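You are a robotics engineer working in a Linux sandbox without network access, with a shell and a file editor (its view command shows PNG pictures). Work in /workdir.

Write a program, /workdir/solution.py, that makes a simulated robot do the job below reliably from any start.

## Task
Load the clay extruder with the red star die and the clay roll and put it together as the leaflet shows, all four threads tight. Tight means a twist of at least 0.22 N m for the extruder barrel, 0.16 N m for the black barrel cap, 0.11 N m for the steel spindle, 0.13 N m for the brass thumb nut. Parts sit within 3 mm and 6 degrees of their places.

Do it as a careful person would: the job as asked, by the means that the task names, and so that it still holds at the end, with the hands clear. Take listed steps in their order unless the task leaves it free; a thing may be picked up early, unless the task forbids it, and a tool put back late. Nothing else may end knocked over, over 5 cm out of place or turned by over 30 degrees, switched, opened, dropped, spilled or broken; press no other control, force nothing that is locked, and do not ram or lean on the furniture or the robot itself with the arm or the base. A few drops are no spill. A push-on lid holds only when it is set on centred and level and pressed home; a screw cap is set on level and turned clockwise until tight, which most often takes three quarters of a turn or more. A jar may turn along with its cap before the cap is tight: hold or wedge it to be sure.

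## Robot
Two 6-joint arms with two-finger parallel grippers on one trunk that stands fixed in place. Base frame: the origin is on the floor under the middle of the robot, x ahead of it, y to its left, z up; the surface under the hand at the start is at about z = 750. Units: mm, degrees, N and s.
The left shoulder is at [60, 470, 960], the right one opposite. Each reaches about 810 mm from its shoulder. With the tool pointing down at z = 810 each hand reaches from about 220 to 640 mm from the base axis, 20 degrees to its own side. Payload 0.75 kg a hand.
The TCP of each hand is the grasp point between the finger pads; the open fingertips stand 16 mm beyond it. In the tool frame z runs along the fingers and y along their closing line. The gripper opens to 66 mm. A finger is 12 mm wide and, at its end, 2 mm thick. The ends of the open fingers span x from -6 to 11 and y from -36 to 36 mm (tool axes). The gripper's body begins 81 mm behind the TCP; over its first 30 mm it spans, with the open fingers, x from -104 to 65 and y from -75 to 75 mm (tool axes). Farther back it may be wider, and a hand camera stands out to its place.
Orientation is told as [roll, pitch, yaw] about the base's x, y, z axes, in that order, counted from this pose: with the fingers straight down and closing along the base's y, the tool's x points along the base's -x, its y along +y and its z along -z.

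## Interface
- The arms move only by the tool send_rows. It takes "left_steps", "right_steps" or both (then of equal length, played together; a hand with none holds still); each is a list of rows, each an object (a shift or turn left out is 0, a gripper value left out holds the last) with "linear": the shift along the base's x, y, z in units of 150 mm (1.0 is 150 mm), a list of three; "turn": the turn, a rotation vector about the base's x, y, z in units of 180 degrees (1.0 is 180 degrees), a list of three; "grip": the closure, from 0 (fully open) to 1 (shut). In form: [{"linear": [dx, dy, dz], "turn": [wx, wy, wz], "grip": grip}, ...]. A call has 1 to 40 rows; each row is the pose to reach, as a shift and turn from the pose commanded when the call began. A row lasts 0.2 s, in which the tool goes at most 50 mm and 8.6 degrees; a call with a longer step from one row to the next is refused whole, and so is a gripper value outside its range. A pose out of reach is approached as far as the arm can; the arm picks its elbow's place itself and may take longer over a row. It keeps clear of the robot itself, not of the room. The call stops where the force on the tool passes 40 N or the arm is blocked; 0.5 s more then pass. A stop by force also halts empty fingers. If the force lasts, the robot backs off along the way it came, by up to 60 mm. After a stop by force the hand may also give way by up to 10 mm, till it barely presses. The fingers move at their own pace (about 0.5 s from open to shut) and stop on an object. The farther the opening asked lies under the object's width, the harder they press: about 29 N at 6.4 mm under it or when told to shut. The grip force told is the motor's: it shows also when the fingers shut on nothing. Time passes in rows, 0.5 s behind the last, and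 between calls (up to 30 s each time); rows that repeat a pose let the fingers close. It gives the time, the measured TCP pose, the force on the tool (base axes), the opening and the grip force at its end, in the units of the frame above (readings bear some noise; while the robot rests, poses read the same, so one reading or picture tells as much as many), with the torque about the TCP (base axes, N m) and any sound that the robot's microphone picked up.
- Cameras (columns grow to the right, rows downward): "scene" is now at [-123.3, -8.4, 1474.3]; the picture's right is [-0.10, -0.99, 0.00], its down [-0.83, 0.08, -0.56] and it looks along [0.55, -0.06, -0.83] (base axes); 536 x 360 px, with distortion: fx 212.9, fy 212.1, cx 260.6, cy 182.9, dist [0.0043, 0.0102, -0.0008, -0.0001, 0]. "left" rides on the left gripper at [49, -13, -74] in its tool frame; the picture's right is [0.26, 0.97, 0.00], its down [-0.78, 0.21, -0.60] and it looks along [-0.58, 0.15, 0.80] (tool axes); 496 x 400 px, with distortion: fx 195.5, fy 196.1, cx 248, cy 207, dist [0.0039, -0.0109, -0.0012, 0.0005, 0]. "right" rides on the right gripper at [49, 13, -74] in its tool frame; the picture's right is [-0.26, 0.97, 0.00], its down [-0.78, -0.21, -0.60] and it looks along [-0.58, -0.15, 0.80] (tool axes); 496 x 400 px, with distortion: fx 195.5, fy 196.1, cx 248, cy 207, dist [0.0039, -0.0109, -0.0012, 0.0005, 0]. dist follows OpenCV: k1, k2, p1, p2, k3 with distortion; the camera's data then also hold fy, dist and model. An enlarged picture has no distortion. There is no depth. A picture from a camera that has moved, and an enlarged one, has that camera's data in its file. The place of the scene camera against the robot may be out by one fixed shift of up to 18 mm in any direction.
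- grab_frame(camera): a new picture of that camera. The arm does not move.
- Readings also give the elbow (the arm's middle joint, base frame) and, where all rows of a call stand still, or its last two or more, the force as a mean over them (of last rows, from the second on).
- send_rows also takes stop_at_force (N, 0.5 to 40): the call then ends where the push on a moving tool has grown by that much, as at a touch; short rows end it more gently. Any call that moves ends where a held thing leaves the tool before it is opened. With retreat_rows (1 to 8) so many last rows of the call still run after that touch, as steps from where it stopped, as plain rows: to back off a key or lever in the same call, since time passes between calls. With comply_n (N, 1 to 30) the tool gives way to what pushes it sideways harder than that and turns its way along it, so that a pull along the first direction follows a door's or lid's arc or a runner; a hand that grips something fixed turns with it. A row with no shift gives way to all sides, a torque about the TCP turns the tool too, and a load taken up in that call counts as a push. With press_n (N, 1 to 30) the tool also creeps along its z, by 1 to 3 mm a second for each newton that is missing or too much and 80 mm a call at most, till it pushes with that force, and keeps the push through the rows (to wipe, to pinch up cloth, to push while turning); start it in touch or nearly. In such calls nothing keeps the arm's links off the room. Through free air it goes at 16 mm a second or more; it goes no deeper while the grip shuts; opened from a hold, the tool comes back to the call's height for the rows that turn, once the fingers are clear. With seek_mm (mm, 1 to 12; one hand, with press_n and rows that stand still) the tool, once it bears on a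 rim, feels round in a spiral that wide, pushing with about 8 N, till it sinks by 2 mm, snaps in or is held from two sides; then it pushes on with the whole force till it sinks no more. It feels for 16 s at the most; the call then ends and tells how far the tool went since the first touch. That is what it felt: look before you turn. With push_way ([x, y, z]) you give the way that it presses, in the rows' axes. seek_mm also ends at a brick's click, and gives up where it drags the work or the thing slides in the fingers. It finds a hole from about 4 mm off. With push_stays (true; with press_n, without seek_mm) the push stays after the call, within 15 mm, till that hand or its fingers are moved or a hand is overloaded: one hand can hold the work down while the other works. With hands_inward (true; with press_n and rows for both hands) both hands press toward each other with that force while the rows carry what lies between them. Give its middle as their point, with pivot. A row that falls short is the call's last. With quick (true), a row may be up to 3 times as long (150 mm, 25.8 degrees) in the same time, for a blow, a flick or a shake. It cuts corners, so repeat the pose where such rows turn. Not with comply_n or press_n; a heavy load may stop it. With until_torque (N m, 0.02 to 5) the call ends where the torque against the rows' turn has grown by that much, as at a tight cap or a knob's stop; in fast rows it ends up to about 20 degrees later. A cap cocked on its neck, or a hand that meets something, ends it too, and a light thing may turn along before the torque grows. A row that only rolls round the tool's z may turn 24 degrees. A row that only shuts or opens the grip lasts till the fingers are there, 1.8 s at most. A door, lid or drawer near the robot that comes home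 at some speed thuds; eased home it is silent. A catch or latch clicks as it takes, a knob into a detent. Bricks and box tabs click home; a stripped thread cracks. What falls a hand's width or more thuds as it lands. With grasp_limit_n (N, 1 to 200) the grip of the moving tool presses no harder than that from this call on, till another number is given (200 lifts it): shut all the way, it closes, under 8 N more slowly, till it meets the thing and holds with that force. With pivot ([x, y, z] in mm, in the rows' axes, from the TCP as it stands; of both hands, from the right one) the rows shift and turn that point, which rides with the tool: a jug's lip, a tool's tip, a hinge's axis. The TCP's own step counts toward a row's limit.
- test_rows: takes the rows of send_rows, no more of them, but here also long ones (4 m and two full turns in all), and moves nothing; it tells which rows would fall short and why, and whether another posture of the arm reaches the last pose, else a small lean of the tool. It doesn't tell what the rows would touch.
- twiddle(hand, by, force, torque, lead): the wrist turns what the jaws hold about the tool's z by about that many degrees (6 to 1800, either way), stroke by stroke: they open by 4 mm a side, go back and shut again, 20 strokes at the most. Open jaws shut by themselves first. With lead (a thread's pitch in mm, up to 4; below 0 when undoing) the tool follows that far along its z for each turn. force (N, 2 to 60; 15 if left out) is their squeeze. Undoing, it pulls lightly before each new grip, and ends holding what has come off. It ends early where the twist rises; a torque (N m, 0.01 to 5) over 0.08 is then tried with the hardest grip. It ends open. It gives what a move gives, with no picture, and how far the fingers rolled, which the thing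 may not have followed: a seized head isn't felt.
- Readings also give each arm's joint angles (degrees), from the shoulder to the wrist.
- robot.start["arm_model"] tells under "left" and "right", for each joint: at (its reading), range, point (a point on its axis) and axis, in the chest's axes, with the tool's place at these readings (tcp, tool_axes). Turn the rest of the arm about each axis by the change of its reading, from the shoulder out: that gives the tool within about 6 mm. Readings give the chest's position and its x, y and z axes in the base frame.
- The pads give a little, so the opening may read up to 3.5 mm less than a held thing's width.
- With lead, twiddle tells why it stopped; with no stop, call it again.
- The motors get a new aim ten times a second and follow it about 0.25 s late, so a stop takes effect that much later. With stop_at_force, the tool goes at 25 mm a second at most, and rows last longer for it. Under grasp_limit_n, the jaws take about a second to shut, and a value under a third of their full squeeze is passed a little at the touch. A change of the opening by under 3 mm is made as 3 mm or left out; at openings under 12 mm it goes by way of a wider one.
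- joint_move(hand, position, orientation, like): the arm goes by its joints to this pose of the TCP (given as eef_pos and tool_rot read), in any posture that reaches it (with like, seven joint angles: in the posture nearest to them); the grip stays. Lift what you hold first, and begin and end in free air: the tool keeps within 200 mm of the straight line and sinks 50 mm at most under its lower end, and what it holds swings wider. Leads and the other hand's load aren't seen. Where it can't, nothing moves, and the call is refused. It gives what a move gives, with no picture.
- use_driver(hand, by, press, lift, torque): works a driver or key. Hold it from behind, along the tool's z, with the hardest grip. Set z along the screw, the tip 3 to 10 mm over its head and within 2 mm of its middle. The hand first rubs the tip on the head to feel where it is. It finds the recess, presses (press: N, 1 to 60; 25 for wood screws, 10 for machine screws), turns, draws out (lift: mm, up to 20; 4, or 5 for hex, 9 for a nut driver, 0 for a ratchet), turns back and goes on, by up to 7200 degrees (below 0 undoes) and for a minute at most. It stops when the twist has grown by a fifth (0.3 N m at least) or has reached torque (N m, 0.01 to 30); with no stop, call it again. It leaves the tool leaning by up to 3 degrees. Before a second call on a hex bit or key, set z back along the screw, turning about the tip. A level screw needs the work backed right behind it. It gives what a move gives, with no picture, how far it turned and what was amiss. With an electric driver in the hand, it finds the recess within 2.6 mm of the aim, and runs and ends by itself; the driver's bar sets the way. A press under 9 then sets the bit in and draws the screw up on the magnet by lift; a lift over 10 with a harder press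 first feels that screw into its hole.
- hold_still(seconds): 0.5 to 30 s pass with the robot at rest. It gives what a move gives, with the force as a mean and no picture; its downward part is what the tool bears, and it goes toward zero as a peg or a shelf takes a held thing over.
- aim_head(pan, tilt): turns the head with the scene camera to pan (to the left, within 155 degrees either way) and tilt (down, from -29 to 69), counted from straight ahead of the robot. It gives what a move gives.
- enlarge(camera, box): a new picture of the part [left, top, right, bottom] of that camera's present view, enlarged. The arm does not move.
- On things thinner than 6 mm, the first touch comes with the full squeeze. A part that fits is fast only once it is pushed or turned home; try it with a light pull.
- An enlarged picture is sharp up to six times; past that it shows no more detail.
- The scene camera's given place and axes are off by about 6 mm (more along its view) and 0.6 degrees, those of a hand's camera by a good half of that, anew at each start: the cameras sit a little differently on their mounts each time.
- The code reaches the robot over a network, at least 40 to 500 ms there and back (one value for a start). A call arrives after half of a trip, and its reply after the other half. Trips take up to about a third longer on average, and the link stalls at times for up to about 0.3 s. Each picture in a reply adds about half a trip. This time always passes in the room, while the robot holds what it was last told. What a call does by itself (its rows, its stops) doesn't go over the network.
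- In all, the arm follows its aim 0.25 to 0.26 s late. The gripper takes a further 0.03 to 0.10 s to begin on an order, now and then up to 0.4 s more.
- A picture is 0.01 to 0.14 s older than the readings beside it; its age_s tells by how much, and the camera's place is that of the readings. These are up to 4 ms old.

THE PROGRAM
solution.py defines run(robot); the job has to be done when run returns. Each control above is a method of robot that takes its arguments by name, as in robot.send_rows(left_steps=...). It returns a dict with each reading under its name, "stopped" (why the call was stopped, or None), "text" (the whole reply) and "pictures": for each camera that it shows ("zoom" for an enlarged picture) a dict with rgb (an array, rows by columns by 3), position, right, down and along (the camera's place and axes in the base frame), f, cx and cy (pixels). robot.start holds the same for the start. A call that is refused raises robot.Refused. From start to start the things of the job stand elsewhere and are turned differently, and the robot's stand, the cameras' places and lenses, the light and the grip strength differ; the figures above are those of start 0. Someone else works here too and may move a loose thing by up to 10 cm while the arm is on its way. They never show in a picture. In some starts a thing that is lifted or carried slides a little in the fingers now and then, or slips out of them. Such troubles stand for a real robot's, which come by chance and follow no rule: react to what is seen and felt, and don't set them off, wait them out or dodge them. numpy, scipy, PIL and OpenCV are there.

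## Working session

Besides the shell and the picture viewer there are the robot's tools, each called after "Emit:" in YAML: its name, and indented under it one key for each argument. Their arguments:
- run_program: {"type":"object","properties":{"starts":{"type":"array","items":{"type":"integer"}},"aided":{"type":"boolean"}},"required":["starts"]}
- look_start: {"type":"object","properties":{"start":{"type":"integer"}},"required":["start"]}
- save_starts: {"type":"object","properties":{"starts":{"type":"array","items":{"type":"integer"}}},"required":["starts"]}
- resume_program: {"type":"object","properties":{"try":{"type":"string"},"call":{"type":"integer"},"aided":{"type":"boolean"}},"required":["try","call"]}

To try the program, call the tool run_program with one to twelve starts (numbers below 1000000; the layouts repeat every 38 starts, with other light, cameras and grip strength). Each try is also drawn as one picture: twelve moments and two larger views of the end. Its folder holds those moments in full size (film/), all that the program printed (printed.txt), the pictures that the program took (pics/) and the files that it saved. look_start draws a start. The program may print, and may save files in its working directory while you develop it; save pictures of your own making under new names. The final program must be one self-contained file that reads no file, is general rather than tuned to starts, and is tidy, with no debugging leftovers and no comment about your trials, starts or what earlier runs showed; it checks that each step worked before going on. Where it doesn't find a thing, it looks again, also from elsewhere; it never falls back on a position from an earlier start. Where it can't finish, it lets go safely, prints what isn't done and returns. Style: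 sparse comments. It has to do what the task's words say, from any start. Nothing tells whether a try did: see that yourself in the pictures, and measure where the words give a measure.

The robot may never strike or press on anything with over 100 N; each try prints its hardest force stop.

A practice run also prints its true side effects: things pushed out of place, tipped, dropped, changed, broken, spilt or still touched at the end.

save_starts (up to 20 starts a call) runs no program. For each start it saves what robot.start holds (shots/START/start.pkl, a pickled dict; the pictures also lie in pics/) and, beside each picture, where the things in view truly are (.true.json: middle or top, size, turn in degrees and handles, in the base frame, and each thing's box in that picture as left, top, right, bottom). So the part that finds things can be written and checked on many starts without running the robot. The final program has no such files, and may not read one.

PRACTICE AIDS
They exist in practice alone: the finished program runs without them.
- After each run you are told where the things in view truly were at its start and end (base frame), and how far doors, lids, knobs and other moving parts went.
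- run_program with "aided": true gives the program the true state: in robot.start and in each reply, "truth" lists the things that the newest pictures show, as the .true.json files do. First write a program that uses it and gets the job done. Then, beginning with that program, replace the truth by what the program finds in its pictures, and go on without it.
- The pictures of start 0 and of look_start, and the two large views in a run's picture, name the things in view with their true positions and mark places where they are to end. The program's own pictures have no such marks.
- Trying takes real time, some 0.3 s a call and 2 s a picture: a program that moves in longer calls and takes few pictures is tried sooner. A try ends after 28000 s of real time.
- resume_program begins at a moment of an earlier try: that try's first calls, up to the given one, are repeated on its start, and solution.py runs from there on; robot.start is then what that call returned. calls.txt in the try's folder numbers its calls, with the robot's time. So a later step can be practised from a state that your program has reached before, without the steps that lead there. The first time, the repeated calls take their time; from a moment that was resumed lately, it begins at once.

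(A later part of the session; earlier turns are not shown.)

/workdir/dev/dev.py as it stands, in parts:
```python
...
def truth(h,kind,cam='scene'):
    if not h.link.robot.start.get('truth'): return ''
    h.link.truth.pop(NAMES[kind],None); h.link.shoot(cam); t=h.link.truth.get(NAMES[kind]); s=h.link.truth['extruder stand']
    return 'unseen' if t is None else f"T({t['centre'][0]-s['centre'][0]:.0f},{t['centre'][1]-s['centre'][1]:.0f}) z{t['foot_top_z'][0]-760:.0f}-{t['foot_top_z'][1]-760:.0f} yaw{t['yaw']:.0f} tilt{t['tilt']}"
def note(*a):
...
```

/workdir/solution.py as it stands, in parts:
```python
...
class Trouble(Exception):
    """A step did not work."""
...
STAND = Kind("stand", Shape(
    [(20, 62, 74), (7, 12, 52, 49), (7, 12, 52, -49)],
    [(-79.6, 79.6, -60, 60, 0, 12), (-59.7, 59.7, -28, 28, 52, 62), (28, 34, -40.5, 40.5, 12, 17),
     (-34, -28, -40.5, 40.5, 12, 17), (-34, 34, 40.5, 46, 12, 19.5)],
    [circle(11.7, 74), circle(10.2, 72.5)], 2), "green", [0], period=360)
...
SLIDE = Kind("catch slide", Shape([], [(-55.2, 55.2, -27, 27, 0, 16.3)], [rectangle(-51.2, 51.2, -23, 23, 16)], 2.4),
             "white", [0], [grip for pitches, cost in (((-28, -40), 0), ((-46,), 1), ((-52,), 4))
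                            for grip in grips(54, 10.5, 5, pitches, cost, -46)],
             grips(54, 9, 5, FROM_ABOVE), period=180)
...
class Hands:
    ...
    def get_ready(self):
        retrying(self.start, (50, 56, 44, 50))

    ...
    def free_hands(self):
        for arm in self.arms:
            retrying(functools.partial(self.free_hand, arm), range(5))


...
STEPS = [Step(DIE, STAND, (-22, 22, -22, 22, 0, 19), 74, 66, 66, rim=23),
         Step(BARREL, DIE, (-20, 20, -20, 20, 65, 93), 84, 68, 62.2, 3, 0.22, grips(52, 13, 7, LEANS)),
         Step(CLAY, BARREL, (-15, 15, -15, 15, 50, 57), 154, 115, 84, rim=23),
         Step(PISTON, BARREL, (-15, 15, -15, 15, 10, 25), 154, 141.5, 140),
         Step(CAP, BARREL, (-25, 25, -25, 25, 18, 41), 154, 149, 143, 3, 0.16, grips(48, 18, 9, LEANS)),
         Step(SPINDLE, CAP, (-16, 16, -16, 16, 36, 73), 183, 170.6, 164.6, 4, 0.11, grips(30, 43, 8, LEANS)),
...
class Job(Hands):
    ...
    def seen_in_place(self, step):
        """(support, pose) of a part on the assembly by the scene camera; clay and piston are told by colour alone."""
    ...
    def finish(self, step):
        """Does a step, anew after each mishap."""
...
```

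```bash
cd /workdir/dev; cat src/10_robot.py; cat hooks.py dev.py t15.py t21.py build.py sum.sh
```

```text
# ---------------------------------------------------------------- robot

class Link:
    """Passes calls to the robot and keeps the newest readings."""

    def __init__(self, robot):
        self.robot = robot
        self.state = dict(robot.start)

    def call(self, name, **arguments):
        try:
            reply = getattr(self.robot, name)(**arguments)
        except self.robot.Refused as refusal:
            raise Trouble(f"{name} was refused: {refusal}") from refusal
        self.state.update(reply)
        return reply

    def shoot(self, camera, box=None):
        if box is None:
            return self.call("grab_frame", camera=camera)["pictures"][camera]
        return self.call("enlarge", camera=camera, box=[int(v) for v in box])["pictures"]["zoom"]


class View:
    """A picture with its lens and its place."""

    def __init__(self, shot):
        self.rgb = np.ascontiguousarray(shot["rgb"][..., :3])
        self.size = np.array(self.rgb.shape[1::-1])
        self.focal = np.array([shot["f"], shot.get("fy", shot["f"])], float)
        self.centre = np.array([shot["cx"], shot["cy"]], float)
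        self.dist = shot.get("dist")
        u, _, v = np.linalg.svd(np.stack([shot["right"], shot["down"], shot["along"]], 1))
        self.told = pose(shot["position"])
        self.told[:3, :3] = u @ v
        self.pose = self.told

    @property
    def eye(self):
        return self.pose[:3, 3]

    def project(self, points):
        d = (np.asarray(points, float) - self.eye) @ self.pose[:3, :3]
        xy = d[..., :2] / np.maximum(d[..., 2:], 1e-3)
        if self.dist is not None:
            k1, k2, p1, p2, k3 = self.dist
            x, y = np.moveaxis(np.clip(xy, -3, 3), -1, 0)
            r = x * x + y * y
            gain = r * (k1 + r * (k2 + r * k3))
            bent = np.stack([x * gain + 2 * p1 * x * y + p2 * (r + 2 * x * x),
                             y * gain + 2 * p2 * x * y + p1 * (r + 2 * y * y)], -1)
            xy = xy + bent * (r < 4)[..., None]
        return xy * self.focal + self.centre

    def ray(self, uv):
        """The way that a pixel looks, leaving distortion aside."""
        return self.pose[:3, :3] @ np.r_[(uv - self.centre) / self.focal, 1]

    def margin(self, uv):
        return np.minimum(uv, self.size - 1 - uv).min(-1)

    def sample(self, uv, image=None):
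        grid = np.clip(uv, -9, 9999).astype(np.float32)
        image = self.rgb if image is None else image
        return cv2.remap(image, grid[..., 0], grid[..., 1], cv2.INTER_LINEAR, borderMode=cv2.BORDER_REPLICATE)


class Camera:
    """Wide and enlarged pictures of one camera."""

    def __init__(self, link, name):
        self.link, self.name = link, name
        self.lens = View(link.robot.start["pictures"][name])

    def wide(self):
        self.lens = View(self.link.shoot(self.name))
        self.lens.pose = self.camera_now()
        return copy.copy(self.lens)

    def close_up(self, points, most=6.0):
        """An enlarged picture that takes in these points, or None if they are out of view."""
        self.lens.pose = self.camera_now()
        uv, size = self.lens.project(points), self.lens.size
        low, high = np.clip(uv.min(0), 0, size), np.clip(uv.max(0), 0, size)
        if (high - low).min() < 2:
            return None
        half = size / 2 * np.clip(((high - low) / size).max(), 1 / most, 0.8)
        middle = np.clip((low + high) / 2, half, size - half)
        view = View(self.link.shoot(self.name, np.r_[middle - half, middle + half]))
        view.pose = self.camera_now()
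        return view


class Head(Camera):
    def __init__(self, link):
        super().__init__(link, "scene")
        self.correction = np.eye(4)

    def camera_now(self):
        return self.correction @ self.lens.told


class Arm(Camera):
    """One arm with its camera. Poses and joint angles are true ones: the readings plus fitted errors."""

    LEAST_STEP = np.array([0.04, 0.06, 0.08, 0.03, 0.03, 0.1])
    FRICTION = np.array([0.25, 0.27, 0.17, 0.08, 0.08, 0.15])
    ERROR_SPREAD = np.array([2, 1, 1, 4, 4, 4, 0.4, 0.4, 0.4, 4, 4, 4, 12, 12, 5, 0.8])
    OPEN = 66.0
    IDLE_TORQUE = 0.18  # what the joints' friction reads as while the hand turns clockwise

    def __init__(self, link, name):
        super().__init__(link, name)
        self.side = 1 if name == "left" else -1
        self.mount = inv(self.told_pose()) @ self.lens.told
        self.errors = np.zeros(16)
        self.sightings = []
        self.slack, self.bias = np.zeros(6), np.zeros(6)
        self.aim = self.told_pose()
        self.held = None
        self.home = inverse(self.side, shift(300, 470 * self.side, 1040) @ TOOL_DOWN)[0]
        self.trail = [self.home]

    def reading(self, what):
        return np.array(self.link.state[f"{self.name}_{what}"], float)

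    def told_pose(self):
        T = pose(self.reading("eef_pos"))
        T[:3, :3] = Rotation.from_euler("xyz", self.reading("tool_rot"), degrees=True).as_matrix()
        return T @ TOOL_DOWN

    def told_joints(self):
        near = np.delete(self.reading("joint angles"), 2)
        q = nearest_posture(self.side, self.told_pose(), near)
        return near if np.isnan(q).any() else q

    @property
    def joints(self):
        return self.told_joints() + self.errors[:6]

    @property
    def tool(self):
        return self.tool_at(self.joints)

    @property
    def width(self):
        return float(self.reading("gripper_width"))

    @property
    def parked(self):
        return np.abs(self.joints - self.home).max() < 8

    @property
    def carried(self):
        """The pose of what the hand holds."""
        return self.tool @ inv(self.held.tool)

    def load(self):
        """Points of what the hand holds, in the tool frame."""
        if self.held is None:
            return None
        shape = self.held.kind.shape
        return carry(inv(self.held.tool), np.r_[shape.corners, shape.edges[::4, :3]])

    def base(self, errors=None):
        errors = self.errors if errors is None else errors
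        return nudged(np.eye(4), errors[12:15], (0, 0, errors[15]), about=shoulder(self.side))

    def tool_at(self, q):
        return self.base() @ forward(self.side, q)

    def postures(self, T):
        return inverse(self.side, inv(self.base()) @ T)

    def posture_near(self, T, near):
        return nearest_posture(self.side, inv(self.base()) @ T, near)

    def camera_at(self, told_joints, errors):
        tool = self.base(errors) @ forward(self.side, told_joints + errors[:6])
        return tool @ nudged(self.mount, errors[9:12], errors[6:9])

    def camera_now(self):
        return self.camera_at(self.told_joints(), self.errors)

    def learn(self, seen, weight):
        """Fits joint offsets, camera mount and base shift to the places where the camera found itself."""
        self.sightings.append((self.told_joints(), seen, weight))
        joints, places, weights = (np.array(column) for column in zip(*self.sightings))

        def misfit(errors):
            T = self.camera_at(joints, errors)
            turn = Rotation.from_matrix(places[:, :3, :3] @ T[:, :3, :3].transpose(0, 2, 1))
            gap = np.c_[turn.as_rotvec(degrees=True), places[:, :3, 3] - T[:, :3, 3]]
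            return np.r_[np.einsum("nij,nj->ni", weights, gap).ravel(), errors / self.ERROR_SPREAD]

        self.errors = least_squares(misfit, self.errors, loss="soft_l1", f_scale=2.0).x

    def command(self, told, slack):
        """The joint commands under which the arm rests there, each joint led by its friction."""
        sag = droop(self.side, told)
        return told - sag + (self.FRICTION + 0.37 * np.abs(sag)) * slack + self.bias

    def strain(self):
        """How far each joint's command lies beyond the one that would just hold it where it is."""
        told = self.told_joints()
        return np.nan_to_num(nearest_posture(self.side, self.aim, told) - self.command(told, self.slack))

    def follow(self, path, **options):
        """Plays joint waypoints; a plain number among them is an opening for the fingers."""
        at, slack, last = self.told_joints(), np.zeros(6), self.aim
        rows = []
        for q in path:
            if np.isscalar(q):
                rows += [(last, {"grip": float(np.clip(1 - q / self.OPEN, 0, 1))})] * 2
                continue
            q = q - self.errors[:6]
            moves = np.abs(q - at) > self.LEAST_STEP
            slack, at = np.where(moves, np.sign(q - at), slack), np.where(moves, q, at)
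            T = forward(self.side, self.command(at, slack))
            gap, turn = T[:3, 3] - last[:3, 3], turn_between(last, T)
            count = int(max(norm(gap) / 45, norm(turn) / 8.4)) + 1
            rows += [(nudged(last, gap * k / count, turn * k / count), {}) for k in range(1, count + 1)]
            last, self.slack = T, slack
        for batch in np.array_split(np.arange(len(rows)), (len(rows) + 39) // 40):
            origin, self.aim = self.aim, rows[batch[-1]][0]
            steps = [{"linear": list((T - origin)[:3, 3] / 150), "turn": list(turn_between(origin, T) / 180), **grip}
                     for T, grip in (rows[k] for k in batch)]
            self.check(self.link.call("send_rows", **{f"{self.name}_steps": steps}, **options))

    def check(self, reply):
        if reply["stopped"]:
            self.aim, self.slack = forward(self.side, self.command(self.told_joints(), 0)), np.zeros(6)
            raise Trouble(f"the {self.name} arm: {reply['stopped']}")

    def relax(self):
        """Stops pushing on whatever the hand touches."""
        self.follow([self.joints] * 2)

    def line_path(self, T, q, step, about=None):
        """Joint waypoints that carry a point of the tool straight to where pose T puts it."""
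        here = self.tool_at(q)
        about = np.zeros(3) if about is None else about
        start = carry(here, about)
        gap, turn = carry(T, about) - start, turn_between(here, T)
        count = int(np.ceil(max(norm(gap) / step, norm(turn) / 5, 1)))
        path = []
        for part in np.arange(1, count + 1) / count:
            q = self.posture_near(nudged(here, gap * part, turn * part, start), q)
            if np.isnan(q).any():
                raise Trouble(f"the {self.name} arm cannot reach that far")
            path.append(q)
        return path

    def line(self, T, step=20.0):
        self.follow(self.line_path(T, self.joints, step))

    def trace(self, poses):
        """Goes through poses close to the present one, a row for each."""
        self.follow([self.line_path(T, self.joints, 99)[-1] for T in poses])

    def settle(self, T, within, tip=(0, 0, 0), upright=0.2):
        """Brings a point of the tool to its place by as few joints as will do; the height counts less."""
        scale = np.diag([1, 1, upright])
        for _ in range(5):
            q = self.joints

            def gap(joints):
                now = self.tool_at(joints)
                return np.r_[scale @ (carry(T, tip) - carry(now, tip)), 0.7 * turn_between(now, T)]

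            left = gap(q)
            if norm(left) < within:
                break
            J = np.array([left - gap(q + 0.1 * d) for d in np.eye(6)]).T / 0.1
            for free in ([3, 4, 5], [0, 3, 4, 5], [0, 2, 3, 4, 5], [0, 1, 2, 3, 4, 5]):
                A = J[:, free]
                step = np.zeros(6)
                step[free] = np.linalg.solve(A.T @ A + 0.01 * np.eye(len(free)), A.T @ left)
                if norm(left - J @ step) < 0.7 * within:
                    break
            count = int(np.ceil(max(norm(left[:3]) / 15, norm(left[3:]) / 3)))
            path = [q + step * k / count for k in range(1, count + 1)]
            self.follow(path + path[-1:])
            note("   settle", left[:3], step, self.joints - q, self.bias)
            self.bias = np.clip(self.bias + 0.3 * self.strain() * np.abs(self.slack), -0.8, 0.8)
        return norm(scale @ (carry(T, tip) - carry(self.tool, tip)))

    def swing(self, q, halvings=4):
        """Goes to a posture by the joints, in pieces if need be."""
        start, told = self.told_joints(), q - self.errors[:6]
        where = forward(self.side, np.linspace(start, told, 13))[:, :3, 3]
        bulge = norm(where - np.linspace(where[0], where[-1], 13)).max()
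        if not halvings or (bulge < 170 and where[:, 2].min() > where[[0, -1], 2].min() - 35):
            slack = np.where(np.abs(told - start) > 0.5, np.sign(told - start), 0)
            self.bias *= 0.7
            T = forward(self.side, self.command(told, slack)) @ TOOL_DOWN
            try:
                reply = self.link.call(
                    "joint_move", hand=self.name, position=list(T[:3, 3]), like=list(np.insert(told, 2, 0.0)),
                    orientation=list(Rotation.from_matrix(T[:3, :3]).as_euler("xyz", degrees=True)))
            except Trouble:
                if not halvings:
                    raise
            else:
                self.slack, self.aim = slack, T @ TOOL_DOWN
                return self.check(reply)
        between = (self.joints + q) / 2
        between[4] = np.copysign(max(abs(between[4]), 8), between[4])
        self.swing(between, halvings - 1)
        self.swing(q, halvings - 1)

    def grip(self, width, **options):
        self.follow([width], **options)

    def rest(self, seconds=0.5):
        self.check(self.link.call("hold_still", seconds=seconds))
import pickle, time, os
np.set_printoptions(precision=2,suppress=True,linewidth=200)
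_LOG=open('log.txt','w')
def log(*a):
    print(*[round(x,2) if isinstance(x,float) else x for x in a],file=_LOG,flush=True)
_call=Link.call
def _c(self,name,**k):
    self.count=getattr(self,'count',0)+1
    r=_call(self,name,**k)
    if 'truth' in r:
        self.truth=getattr(self,'truth',{t['name']:t for t in self.robot.start.get('truth',[])}); self.truth.update({t['name']:t for t in r['truth']})
    if r.get('stopped') or name in('twiddle',): log('   #',self.count,name,'stopped:',r.get('stopped'))
    extra=[l for l in r['text'].split('\n') if not l.startswith(('left_','right_','chest','head','time_s','taken')) and 'times;' not in l and 'stops so far' not in l and not l.startswith('stopped') and 'joints allow' not in l]
    if extra: log('   #',self.count,name,extra)
    return r
Link.call=_c
def _gs(self):
    d=dict(self.__dict__); d.pop('robot'); d['state']={k:v for k,v in d['state'].items() if k!='pictures'}; return d
Link.__getstate__=_gs
class _P(pickle.Pickler):
    def persistent_id(self,o):
        if isinstance(o,(Kind,Solid)): return next((n for n,v in globals().items() if v is o and n.isupper()),None)
        return o.__name__ if isinstance(o,type) and globals().get(o.__name__) is o else None
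    def reducer_override(self,o):
        t=type(o)
        if not isinstance(o,(type,tuple)) and globals().get(t.__name__) is t and t.__module__==__name__:
            st=o.__getstate__(); return (object.__new__,(t,),st)
        return NotImplemented
def dump(o,n):
    with open(n,'wb') as f: _P(f).dump(o)
def load(n):
    u=type('U',(pickle.Unpickler,),{'persistent_load':lambda s,i:globals()[i]})(open(n,'rb')); return u.load()
def resume(robot,f):
    st=load(f); link=st[0]; link.robot=robot; link.state.update(robot.start); link.count=getattr(link,'count',0)
    return st
def truth_pose(link,board,name):
    b=link.truth['extruder ware board']; t=link.truth[name]
    W=board.frame@inv(pose([b['centre'][0],b['centre'][1],760],(0,0,b['yaw']+90)))
    return W@pose(t['centre'],(0,0,t['yaw']))
def overlay(view,items,scale=1,screens=()):
    im=cv2.resize(view.rgb,None,fx=scale,fy=scale,interpolation=cv2.INTER_CUBIC)
    for k,(shape,T) in enumerate(items):
        uv=drawn(shape,T,view,screens)[1]
        for p in (uv+.5)*scale-.5: cv2.circle(im,(int(p[0]*16),int(p[1]*16)),18,[(0,255,255),(255,0,255),(0,255,0)][k%3],-1,cv2.LINE_AA,4)
    return im
NAMES={STAND:'extruder stand',DIE:'red star die',BARREL:'extruder barrel',CLAY:'red clay roll',PISTON:'brass piston',CAP:'black barrel cap',SPINDLE:'steel spindle',HANDLE:'orange handle bar',NUT:'brass thumb nut',SLIDE:'white catch slide',BLUE_DIE:'blue round die',YELLOW_DIE:'yellow square die'}
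JOB=[None]; PICS=[0]; _SV=[]
def true_place(link,board,kind):
    t=link.truth[NAMES[kind]]; T=truth_pose(link,board,NAMES[kind])
    if kind is SLIDE: T=T@spin(2,90)
    tilt=t.get('tilt',0)
    if tilt>60: T=T@spin(1,-tilt if kind is SPINDLE else tilt)
    return T@pose(-kind.shape.middle)
def truth(h,kind,cam='scene'):
    if not h.link.robot.start.get('truth'): return ''
    h.link.truth.pop(NAMES[kind],None); h.link.shoot(cam); t=h.link.truth.get(NAMES[kind]); s=h.link.truth['extruder stand']
    return 'unseen' if t is None else f"T({t['centre'][0]-s['centre'][0]:.0f},{t['centre'][1]-s['centre'][1]:.0f}) z{t['foot_top_z'][0]-760:.0f}-{t['foot_top_z'][1]-760:.0f} yaw{t['yaw']:.0f} tilt{t['tilt']}"
def note(*a):
    h=JOB[0]
    if a[0]=='survey':
        k,sc,T=a[1:]; d=''
        if T is not None and NAMES[k] in getattr(h.link,'truth',{}):
            e=norm((carry(T,k.shape.middle)-carry(true_place(h.link,h.board,k),k.shape.middle))); d=f'[{e:.0f}]' if e>4 else ''
        _SV.append(f"{k.name.split()[-1][:3]}{sc:.2f}{d}"); return
    if _SV: log('survey',*_SV); _SV.clear()
    log(f"{getattr(h.link,'count',0)}|{h.link.state['time_s']:.0f}" if h else '',*[x.name if isinstance(x,Kind) else x for x in a])
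def snap(view,items,tag,screens=()):
    cv2.imwrite(f'v{PICS[0]:03d}_{tag}.jpg',overlay(view,items,screens=screens)[...,::-1]); PICS[0]+=1
import sys
_look,_find=Hands.look,Look.find
def _l(self,camera,kind,*a,**k):
    L=_look(self,camera,kind,*a,**k); L.kind=kind; L.n=PICS[0]; PICS[0]+=1; L.by=sys._getframe(1).f_code.co_name; L.finds=[]
    v=copy.copy(L.view); L.plain=v
    if L.by in('find_square','seen_in_place'): cv2.imwrite(f'v{L.n:03d}_{kind.name.split()[-1]}.jpg',v.rgb[...,::-1]); dump((v,L.screens,kind,L.by,L.across,L.axes,[],dict(self.room.places)),f'v{L.n:03d}.pkl')
    L.places=dict(self.room.places)
    return L
def _fi(L,shape,guesses,span,spread):
    s,T=_find(L,shape,guesses,span,spread)
    if hasattr(L,'n'):
        kind=next(k for k in (L.kind,*NAMES) if k.shape is shape)
        note('look',f'v{L.n}',kind,round(s,2),*(['wide'] if len(guesses)>20 else [turn_between(guesses[0],T).round(1)]),(carry(T,shape.middle)-carry(guesses[0],shape.middle)).round(1))
        L.finds.append((kind,np.array(guesses[:40]),span,spread,s,T))
        best=max(L.finds,key=lambda f:f[4])
        cv2.imwrite(f'v{L.n:03d}_{L.kind.name.split()[-1]}.jpg',overlay(L.view,[(best[0].shape,best[5])],screens=L.screens)[...,::-1])
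        dump((L.plain,L.screens,L.kind,L.by,L.across,L.axes,L.finds,L.places),f'v{L.n:03d}.pkl')
    return s,T
Hands.look,Look.find=_l,_fi
_Sinit=Survey.__init__
def _si(self,room,view,wood):
    _Sinit(self,room,view,wood); cv2.imwrite(f'v{PICS[0]:03d}_survey.jpg',view.rgb[...,::-1]); dump((copy.copy(view).__dict__.__class__({k:v for k,v in view.__dict__.items() if k not in('shading','fields')}),wood,room.frame,list(room.fixed),dict(room.places),list(JOB[0].built) if JOB[0] else [],getattr(JOB[0].link,'truth',None) if JOB[0] else None),f's{PICS[0]:03d}.pkl'); PICS[0]+=1
Survey.__init__=_si
def save(h,name): dump((h.link,h),name+'.pkl'); note('SAVED',name)
def cont(robot,f):
    h=resume(robot,'/workdir/runs/'+f+'.pkl')[1]; JOB[0]=h; return h
import traceback
_note=note
def note(*a):
    if a[0]=='TROUBLE': a=a+('/'.join(f"{f.name}" for f in traceback.extract_tb(a[1].__traceback__)[2:]),type(a[1]).__name__)
    _note(*a)
_init,_finish,_ready=Job.__init__,Job.finish,Job.get_ready
def _i(self,robot): JOB[0]=self; _init(self,robot)
def _f(self,step):
    note('absent',step.kind,self.seen_in_place(step)[0])
    _finish(self,step); save(self,step.kind.name.split()[-1])
def _g(self): _ready(self); save(self,'start')
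Job.__init__,Job.finish,Job.get_ready=_i,_f,_g
_run=run
def run(robot):
    _run(robot); h=JOB[0]; note('END',*[truth(h,s.kind) for s in STEPS])
def run(robot):
    h=Job(robot); h.get_ready(); step=STEPS[6]
    note('start',truth(h,HANDLE))
    def get(_):
        h.free_hands(); h.tried=[]
        return h.fetch(step)
    arm=retrying(get,range(3)); note('got',truth(h,HANDLE,arm.name))
    for gap in (0,3):
        F=h.board.frame; ways=[]
        for y in range(-330,331,30):
            P=F@pose((-160-11-13,y,-10),(0,0,90))
            pts=carry(P,HANDLE.shape.corners)[None]
            if h.room.gaps(carry(P,HANDLE.shape.skin)[None],0,h.room.things([HANDLE]),60.)[0]>25:
                s=h.pickings(arm,arm.held,P)
                if s: ways.append((s.cost,s,P))
        _,s,P=min(ways,key=first); h.put_down(s); note('put',truth(h,HANDLE,arm.name))
        tool=P@shift(y=22)@shift(z=4)@BLADES[0].tool
        tool=min((tool,P@shift(y=22)@shift(z=4)@spin(2,180)@BLADES[0].tool),key=lambda T:awkwardness(arm.postures(T)).min())
        arm.grip(0); q=arm.postures(nudged(tool,30*UP)); h.go(arm,q[awkwardness(q).argmin()]); arm.line(tool,5); arm.settle(tool,1.2,upright=0.8)
        arm.trace([nudged(tool,x*F[:3,0]) for x in list(range(0,24-gap,1))+[23-gap]*3]); arm.line(nudged(tool,15*F[:3,0]+30*UP)); h.park(arm)
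        h.link.shoot('scene'); b=h.link.truth['extruder ware board']
        note('pushed',truth(h,HANDLE),'gap',carry(inv(F),truth_pose(h.link,h.board,NAMES[HANDLE])[:3,3]))
        h.sighted={}; h.room.places[HANDLE]=P@shift(y=-13)
        arm=retrying(get,range(3)); note('got',truth(h,HANDLE,arm.name))
    h.free_hands()
_sc=Hands.scrape_clear
def _s(self,kind):
    _sc(self,kind); self.make_way(self.head); note('scraped',truth(self,kind),carry(inv(self.board.frame),truth_pose(self.link,self.board,NAMES[kind])[:3,3]))
Hands.scrape_clear=_s
import sys,glob,os,re
d=os.path.dirname(os.path.abspath(__file__))
src=''.join(open(f).read() for f in sorted(glob.glob(d+'/src/*.py')))
if sys.argv[1:]==['--final']:
    src=re.sub(r'(?m)^ *note\(.*\n','',src); assert 'note(' not in src and 'truth' not in src
else:
    src+=''.join('\n'+open(d+'/'+f).read() for f in sys.argv[1:])
compile(src,'solution.py','exec')
open(d+'/../solution.py','w').write(src)
#!/bin/bash
# sum.sh RUNPREFIX : troubles and end line of every start
cd /workdir/runs; for d in $1_start*; do echo "== $d $(tail -1 $d/printed.txt | cut -c1-60)"; grep -E "TROUBLE" $d/log.txt | cut -c1-150 | sed 's/; the commanded.*one//' | head -${N:-12}; done
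```

```bash
cd /workdir/dev; cp -r src src_v14; cat > t22.py <<'E'
def run(robot):
    h=Job(robot); h.get_ready(); step=STEPS[8]
    note('start',truth(h,SLIDE),truth(h,STAND))
    inspect=Job.inspect; left=[2]
    def again(self,step):
        inspect(self,step); note('RESULT',truth(self,SLIDE),truth(self,STAND))
        if left[0]:
            left[0]-=1; s,seen=self.seen_in_place(step)
            self.built.remove(SLIDE); self.room.places[SLIDE],self.perched=seen,SLIDE
            raise Trouble('forced')
    Job.inspect=again
    try: h.finish(step)
    except Trouble as t: note('FAILED',t)
    h.free_hands(); note('END',truth(h,SLIDE),truth(h,STAND))
E
python3 build.py hooks.py dev.py t15.py t22.py && python3 build.py --final && awk 'length>120' ../solution.py; python3 build.py hooks.py dev.py t15.py t22.py
```

```text
(no output)
```

Emit:
run_program:
  starts: [7,45,23,61,27,65,1,22]
  aided: true

```text
start 7: the program ran to its end; ended at 350 s after 333 calls; force stops 0; side effects: none; picture: runs/057_start7/film.png
truly, at the start (base frame, mm): extruder stand middle [477.0, -37.0, 797.0], turned 77.0 degrees; red star die middle [397.0, 293.0, 769.0], turned -37.0 degrees; red clay roll middle [557.0, 253.0, 788.0], turned -156.0 degrees; brass piston middle [315.0, 140.0, 772.0], turned 31.0 degrees; orange handle bar middle [303.0, -239.0, 766.0], turned -104.0 degrees; white catch slide middle [467.0, 196.0, 768.0], turned 94.0 degrees; extruder barrel middle [408.0, 380.0, 783.0], turned 118.0 degrees; black barrel cap middle [553.0, -291.0, 780.0], turned 174.0 degrees; steel spindle middle [537.0, -173.0, 775.0], turned 115.0 degrees; brass thumb nut middle [387.0, -188.0, 766.0], turned -34.0 degrees; blue round die middle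 [335.0, 196.0, 769.0], turned -89.0 degrees; yellow square die middle [333.0, 346.0, 769.0], turned -89.0 degrees; extruder ware board middle [432.0, 37.0, 763.0], turned -89.0 degrees; extruder leaflet middle [731.0, 47.0, 883.0], turned -96.0 degrees
truly, at the end (base frame, mm): extruder stand middle [475.0, -35.0, 797.0], turned 77.0 degrees; red star die middle [397.0, 293.0, 769.0], turned -37.0 degrees; red clay roll middle [557.0, 253.0, 788.0], turned -156.0 degrees; brass piston middle [315.0, 140.0, 772.0], turned 31.0 degrees; orange handle bar middle [303.0, -239.0, 766.0], turned -104.0 degrees; white catch slide middle [489.0, -40.0, 780.0], turned 77.0 degrees; extruder barrel middle [399.0, 375.0, 783.0], turned -169.0 degrees; black barrel cap middle [554.0, -290.0, 780.0], turned 174.0 degrees; steel spindle middle [535.0, -175.0, 775.0], turned -156.0 degrees; brass thumb nut middle [387.0, -188.0, 766.0], turned -34.0 degrees; yellow square die middle [333.0, 346.0, 769.0], turned -89.0 degrees; blue round die middle [335.0, 196.0, 769.0], turned -89.0 degrees
Setback: forced.
Setback: forced.
Setback: the fingers missed the catch slide.

start 45: the program ran to its end; ended at 482 s after 414 calls; force stops 0; side effects: none; picture: runs/057_start45/film.png
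truly, at the start (base frame, mm): extruder stand middle [477.0, -38.0, 797.0], turned 77.0 degrees; red star die middle [397.0, 293.0, 769.0], turned -37.0 degrees; red clay roll middle [557.0, 252.0, 788.0], turned -156.0 degrees; brass piston middle [315.0, 140.0, 772.0], turned 31.0 degrees; orange handle bar middle [303.0, -240.0, 766.0], turned -104.0 degrees; white catch slide middle [467.0, 196.0, 768.0], turned 94.0 degrees; extruder barrel middle [408.0, 379.0, 783.0], turned 118.0 degrees; black barrel cap middle [553.0, -291.0, 780.0], turned 174.0 degrees; steel spindle middle [537.0, -173.0, 775.0], turned 115.0 degrees; brass thumb nut middle [387.0, -189.0, 766.0], turned -34.0 degrees; blue round die middle [335.0, 196.0, 769.0], turned -89.0 degrees; extruder ware board middle [432.0, 37.0, 763.0], turned -89.0 degrees; yellow square die middle [333.0, 346.0, 769.0], turned -89.0 degrees
truly, at the end (base frame, mm): extruder stand middle [484.0, -38.0, 797.0], turned 77.0 degrees; red star die middle [397.0, 293.0, 769.0], turned -37.0 degrees; red clay roll middle [558.0, 252.0, 788.0], turned -156.0 degrees; brass piston middle [315.0, 140.0, 772.0], turned 31.0 degrees; orange handle bar middle [303.0, -239.0, 766.0], turned -104.0 degrees; white catch slide middle [499.0, -40.0, 780.0], turned 77.0 degrees; extruder barrel middle [399.0, 375.0, 783.0], turned -169.0 degrees; black barrel cap middle [554.0, -291.0, 780.0], turned 174.0 degrees; steel spindle middle [535.0, -175.0, 775.0], turned -156.0 degrees; brass thumb nut middle [388.0, -188.0, 766.0], turned -34.0 degrees; yellow square die middle [334.0, 346.0, 769.0], turned -89.0 degrees; blue round die middle [335.0, 196.0, 769.0], turned -89.0 degrees
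Setback: forced.
Setback: forced.
Setback: the catch slide is not seated.

start 23: the program ran to its end; ended at 457 s after 339 calls; force stops 0; side effects: none; picture: runs/057_start23/film.png
truly, at the start (base frame, mm): extruder stand middle [510.0, -82.0, 797.0], turned 88.0 degrees; red star die middle [288.0, 176.0, 769.0], turned -98.0 degrees; red clay roll middle [548.0, 162.0, 788.0], turned -10.0 degrees; brass piston middle [397.0, 193.0, 772.0], turned -164.0 degrees; orange handle bar middle [302.0, -29.0, 766.0], turned -123.0 degrees; white catch slide middle [413.0, -398.0, 768.0], turned 89.0 degrees; extruder barrel middle [424.0, 65.0, 783.0], turned -151.0 degrees; black barrel cap middle [558.0, -391.0, 780.0], turned 18.0 degrees; steel spindle middle [387.0, -283.0, 775.0], turned -42.0 degrees; brass thumb nut middle [290.0, -170.0, 766.0], turned -33.0 degrees; blue round die middle [345.0, 90.0, 769.0], turned -90.0 degrees; extruder ware board middle [440.0, -70.0, 763.0], turned -90.0 degrees; yellow square die middle [345.0, 240.0, 769.0], turned -90.0 degrees
truly, at the end (base frame, mm): extruder stand middle [508.0, -83.0, 797.0], turned 88.0 degrees; red star die middle [288.0, 176.0, 769.0], turned -98.0 degrees; red clay roll middle [548.0, 162.0, 788.0], turned -10.0 degrees; brass piston middle [397.0, 193.0, 772.0], turned -164.0 degrees; orange handle bar middle [302.0, -29.0, 766.0], turned -123.0 degrees; white catch slide middle [523.0, -84.0, 780.0], turned 88.0 degrees; extruder barrel middle [429.0, 56.0, 783.0], turned -79.0 degrees; black barrel cap middle [558.0, -391.0, 780.0], turned 18.0 degrees; steel spindle middle [389.0, -280.0, 775.0], turned 44.0 degrees; brass thumb nut middle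 [290.0, -170.0, 766.0], turned -33.0 degrees; yellow square die middle [345.0, 240.0, 769.0], turned -90.0 degrees
Setback: forced.
Setback: forced.

start 61: the program ran to its end; ended at 382 s after 333 calls; force stops 0; side effects: none; picture: runs/057_start61/film.png
truly, at the start (base frame, mm): extruder stand middle [510.0, -82.0, 797.0], turned 88.0 degrees; red star die middle [288.0, 176.0, 769.0], turned -98.0 degrees; red clay roll middle [548.0, 162.0, 788.0], turned -10.0 degrees; brass piston middle [397.0, 193.0, 772.0], turned -164.0 degrees; orange handle bar middle [302.0, -29.0, 766.0], turned -123.0 degrees; white catch slide middle [413.0, -398.0, 768.0], turned 89.0 degrees; extruder barrel middle [424.0, 65.0, 783.0], turned -151.0 degrees; black barrel cap middle [558.0, -391.0, 780.0], turned 18.0 degrees; steel spindle middle [387.0, -283.0, 775.0], turned -42.0 degrees; brass thumb nut middle [290.0, -170.0, 766.0], turned -33.0 degrees; blue round die middle [345.0, 90.0, 769.0], turned -90.0 degrees; extruder ware board middle [440.0, -70.0, 763.0], turned -90.0 degrees; yellow square die middle [345.0, 240.0, 769.0], turned -90.0 degrees; extruder leaflet middle [724.0, -15.0, 883.0], turned -90.0 degrees
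truly, at the end (base frame, mm): extruder stand middle [508.0, -83.0, 797.0], turned 89.0 degrees; red star die middle [288.0, 176.0, 769.0], turned -99.0 degrees; red clay roll middle [548.0, 162.0, 788.0], turned -10.0 degrees; brass piston middle [397.0, 193.0, 772.0], turned -164.0 degrees; orange handle bar middle [302.0, -29.0, 766.0], turned -123.0 degrees; white catch slide middle [522.0, -83.0, 780.0], turned 89.0 degrees; extruder barrel middle [428.0, 56.0, 783.0], turned -79.0 degrees; black barrel cap middle [558.0, -391.0, 780.0], turned 18.0 degrees; steel spindle middle [389.0, -281.0, 775.0], turned 44.0 degrees; brass thumb nut middle [290.0, -170.0, 766.0], turned -33.0 degrees; yellow square die middle [345.0, 240.0, 769.0], turned -90.0 degrees
Setback: forced.
Setback: forced.

start 27: the program ran to its end; ended at 363 s after 334 calls; force stops 0; side effects: none; picture: runs/057_start27/film.png
truly, at the start (base frame, mm): extruder stand middle [559.0, 0.0, 797.0], turned 89.0 degrees; red star die middle [364.0, 227.0, 769.0], turned -1.0 degrees; red clay roll middle [566.0, 258.0, 788.0], turned -162.0 degrees; brass piston middle [505.0, 329.0, 772.0], turned -150.0 degrees; orange handle bar middle [314.0, -149.0, 760.0], turned 90.0 degrees; white catch slide middle [348.0, 5.0, 768.0], turned 85.0 degrees; extruder barrel middle [402.0, -108.0, 783.0], turned 5.0 degrees; black barrel cap middle [532.0, -128.0, 780.0], turned -54.0 degrees; steel spindle middle [644.0, -301.0, 775.0], turned 14.0 degrees; brass thumb nut middle [329.0, -242.0, 766.0], turned 92.0 degrees; blue round die middle [389.0, 174.0, 769.0], turned -90.0 degrees; extruder ware board middle [485.0, 14.0, 763.0], turned -90.0 degrees; yellow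 square die middle [389.0, 324.0, 769.0], turned -90.0 degrees
truly, at the end (base frame, mm): extruder stand middle [558.0, 1.0, 797.0], turned 89.0 degrees; red star die middle [364.0, 227.0, 769.0], turned -1.0 degrees; red clay roll middle [566.0, 258.0, 788.0], turned -162.0 degrees; brass piston middle [505.0, 329.0, 772.0], turned -150.0 degrees; orange handle bar middle [314.0, -149.0, 760.0], turned 90.0 degrees; white catch slide middle [573.0, 2.0, 780.0], turned 90.0 degrees; extruder barrel middle [402.0, -118.0, 783.0], turned -67.0 degrees; black barrel cap middle [532.0, -128.0, 780.0], turned -54.0 degrees; steel spindle middle [644.0, -298.0, 775.0], turned 80.0 degrees; brass thumb nut middle [329.0, -241.0, 766.0], turned 92.0 degrees; yellow square die middle [389.0, 324.0, 769.0], turned -90.0 degrees; blue round die middle [389.0, 174.0, 769.0], turned -90.0 degrees
Setback: forced.
Setback: forced.

start 65: the program ran to its end; ended at 376 s after 341 calls; force stops 0; side effects: none; picture: runs/057_start65/film.png
truly, at the start (base frame, mm): extruder stand middle [559.0, 0.0, 797.0], turned 89.0 degrees; red star die middle [364.0, 227.0, 769.0], turned -1.0 degrees; red clay roll middle [566.0, 258.0, 788.0], turned -162.0 degrees; brass piston middle [505.0, 329.0, 772.0], turned -150.0 degrees; orange handle bar middle [314.0, -149.0, 760.0], turned 90.0 degrees; white catch slide middle [348.0, 5.0, 768.0], turned 85.0 degrees; extruder barrel middle [402.0, -108.0, 783.0], turned 5.0 degrees; black barrel cap middle [532.0, -128.0, 780.0], turned -54.0 degrees; steel spindle middle [644.0, -301.0, 775.0], turned 14.0 degrees; brass thumb nut middle [329.0, -242.0, 766.0], turned 92.0 degrees; blue round die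 middle [389.0, 174.0, 769.0], turned -90.0 degrees; yellow square die middle [389.0, 324.0, 769.0], turned -90.0 degrees; extruder ware board middle [485.0, 14.0, 763.0], turned -90.0 degrees; extruder leaflet middle [784.0, 57.0, 883.0], turned -89.0 degrees
truly, at the end (base frame, mm): extruder stand middle [565.0, 1.0, 797.0], turned 88.0 degrees; red star die middle [364.0, 226.0, 769.0], turned -1.0 degrees; red clay roll middle [566.0, 258.0, 788.0], turned -162.0 degrees; brass piston middle [505.0, 329.0, 772.0], turned -150.0 degrees; orange handle bar middle [309.0, -149.0, 756.0], turned 91.0 degrees; white catch slide middle [580.0, 1.0, 780.0], turned 88.0 degrees; extruder barrel middle [403.0, -118.0, 783.0], turned -67.0 degrees; black barrel cap middle [532.0, -128.0, 780.0], turned -54.0 degrees; steel spindle middle [644.0, -298.0, 775.0], turned 80.0 degrees; brass thumb nut middle [330.0, -242.0, 766.0], turned 92.0 degrees; yellow square die middle [389.0, 323.0, 769.0], turned -90.0 degrees; blue round die middle [389.0, 173.0, 769.0], turned -90.0 degrees
Setback: forced.
Setback: forced.

start 1: the program ran to its end; ended at 371 s after 357 calls; force stops 0; side effects: none; picture: runs/057_start1/film.png
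truly, at the start (base frame, mm): extruder stand middle [550.0, -20.0, 797.0], turned -90.0 degrees; red star die middle [319.0, 232.0, 760.0], turned 125.0 degrees; red clay roll middle [408.0, 84.0, 788.0], turned -77.0 degrees; brass piston middle [580.0, 257.0, 772.0], turned 107.0 degrees; orange handle bar middle [521.0, -329.0, 766.0], turned -85.0 degrees; white catch slide middle [576.0, 136.0, 768.0], turned 50.0 degrees; extruder barrel middle [470.0, 309.0, 783.0], turned -14.0 degrees; black barrel cap middle [499.0, -164.0, 780.0], turned 7.0 degrees; steel spindle middle [604.0, -314.0, 775.0], turned 105.0 degrees; brass thumb nut middle [336.0, -131.0, 766.0], turned 54.0 degrees; blue round die middle [395.0, 140.0, 769.0], turned -90.0 degrees; yellow square die middle [395.0, 290.0, 769.0], turned -90.0 degrees; extruder ware board middle [490.0, -20.0, 763.0], turned -90.0 degrees; extruder leaflet middle [774.0, -4.0, 883.0], turned -92.0 degrees
truly, at the end (base frame, mm): extruder stand middle [551.0, -19.0, 797.0], turned -90.0 degrees; red star die middle [319.0, 232.0, 760.0], turned 126.0 degrees; red clay roll middle [408.0, 84.0, 788.0], turned -77.0 degrees; brass piston middle [580.0, 257.0, 772.0], turned 107.0 degrees; orange handle bar middle [521.0, -329.0, 766.0], turned -85.0 degrees; white catch slide middle [536.0, -20.0, 780.0], turned -89.0 degrees; extruder barrel middle [473.0, 319.0, 783.0], turned 58.0 degrees; black barrel cap middle [499.0, -164.0, 780.0], turned 7.0 degrees; steel spindle middle [608.0, -304.0, 775.0], turned 75.0 degrees; brass thumb nut middle [336.0, -131.0, 766.0], turned 54.0 degrees; yellow square die middle [395.0, 290.0, 769.0], turned -90.0 degrees; blue round die middle [395.0, 140.0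, 769.0], turned -90.0 degrees
Setback: forced.
Setback: forced.

start 22: the program ran to its end; ended at 379 s after 317 calls; force stops 0; side effects: none; picture: runs/057_start22/film.png
truly, at the start (base frame, mm): extruder stand middle [486.0, -23.0, 797.0], turned -19.0 degrees; red star die middle [444.0, 401.0, 769.0], turned 7.0 degrees; red clay roll middle [435.0, 148.0, 788.0], turned 135.0 degrees; brass piston middle [307.0, 190.0, 772.0], turned 7.0 degrees; orange handle bar middle [330.0, -74.0, 766.0], turned -112.0 degrees; white catch slide middle [332.0, 84.0, 768.0], turned -1.0 degrees; extruder barrel middle [518.0, 330.0, 783.0], turned 127.0 degrees; black barrel cap middle [582.0, -258.0, 780.0], turned -171.0 degrees; steel spindle middle [498.0, -212.0, 775.0], turned 151.0 degrees; brass thumb nut middle [413.0, -174.0, 766.0], turned -140.0 degrees; blue round die middle [335.0, 244.0, 769.0], turned -91.0 degrees; yellow square die middle [337.0, 394.0, 769.0], turned -91.0 degrees; extruder ware board middle [427.0, 83.0, 763.0], turned -91.0 degrees; extruder leaflet middle [732.0, 74.0, 883.0], turned -93.0 degrees
truly, at the end (base frame, mm): extruder stand middle [487.0, -22.0, 797.0], turned -19.0 degrees; red star die middle [444.0, 402.0, 769.0], turned 7.0 degrees; red clay roll middle [436.0, 148.0, 788.0], turned 135.0 degrees; brass piston middle [307.0, 191.0, 772.0], turned 7.0 degrees; orange handle bar middle [331.0, -73.0, 766.0], turned -112.0 degrees; white catch slide middle [484.0, -36.0, 780.0], turned -19.0 degrees; extruder barrel middle [526.0, 337.0, 783.0], turned 54.0 degrees; black barrel cap middle [582.0, -257.0, 780.0], turned -171.0 degrees; steel spindle middle [497.0, -214.0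, 775.0], turned -121.0 degrees; brass thumb nut middle [413.0, -174.0, 766.0], turned -140.0 degrees; yellow square die middle [337.0, 395.0, 769.0], turned -91.0 degrees; blue round die middle [335.0, 245.0, 769.0], turned -91.0 degrees
Setback: forced.
Setback: forced.
```

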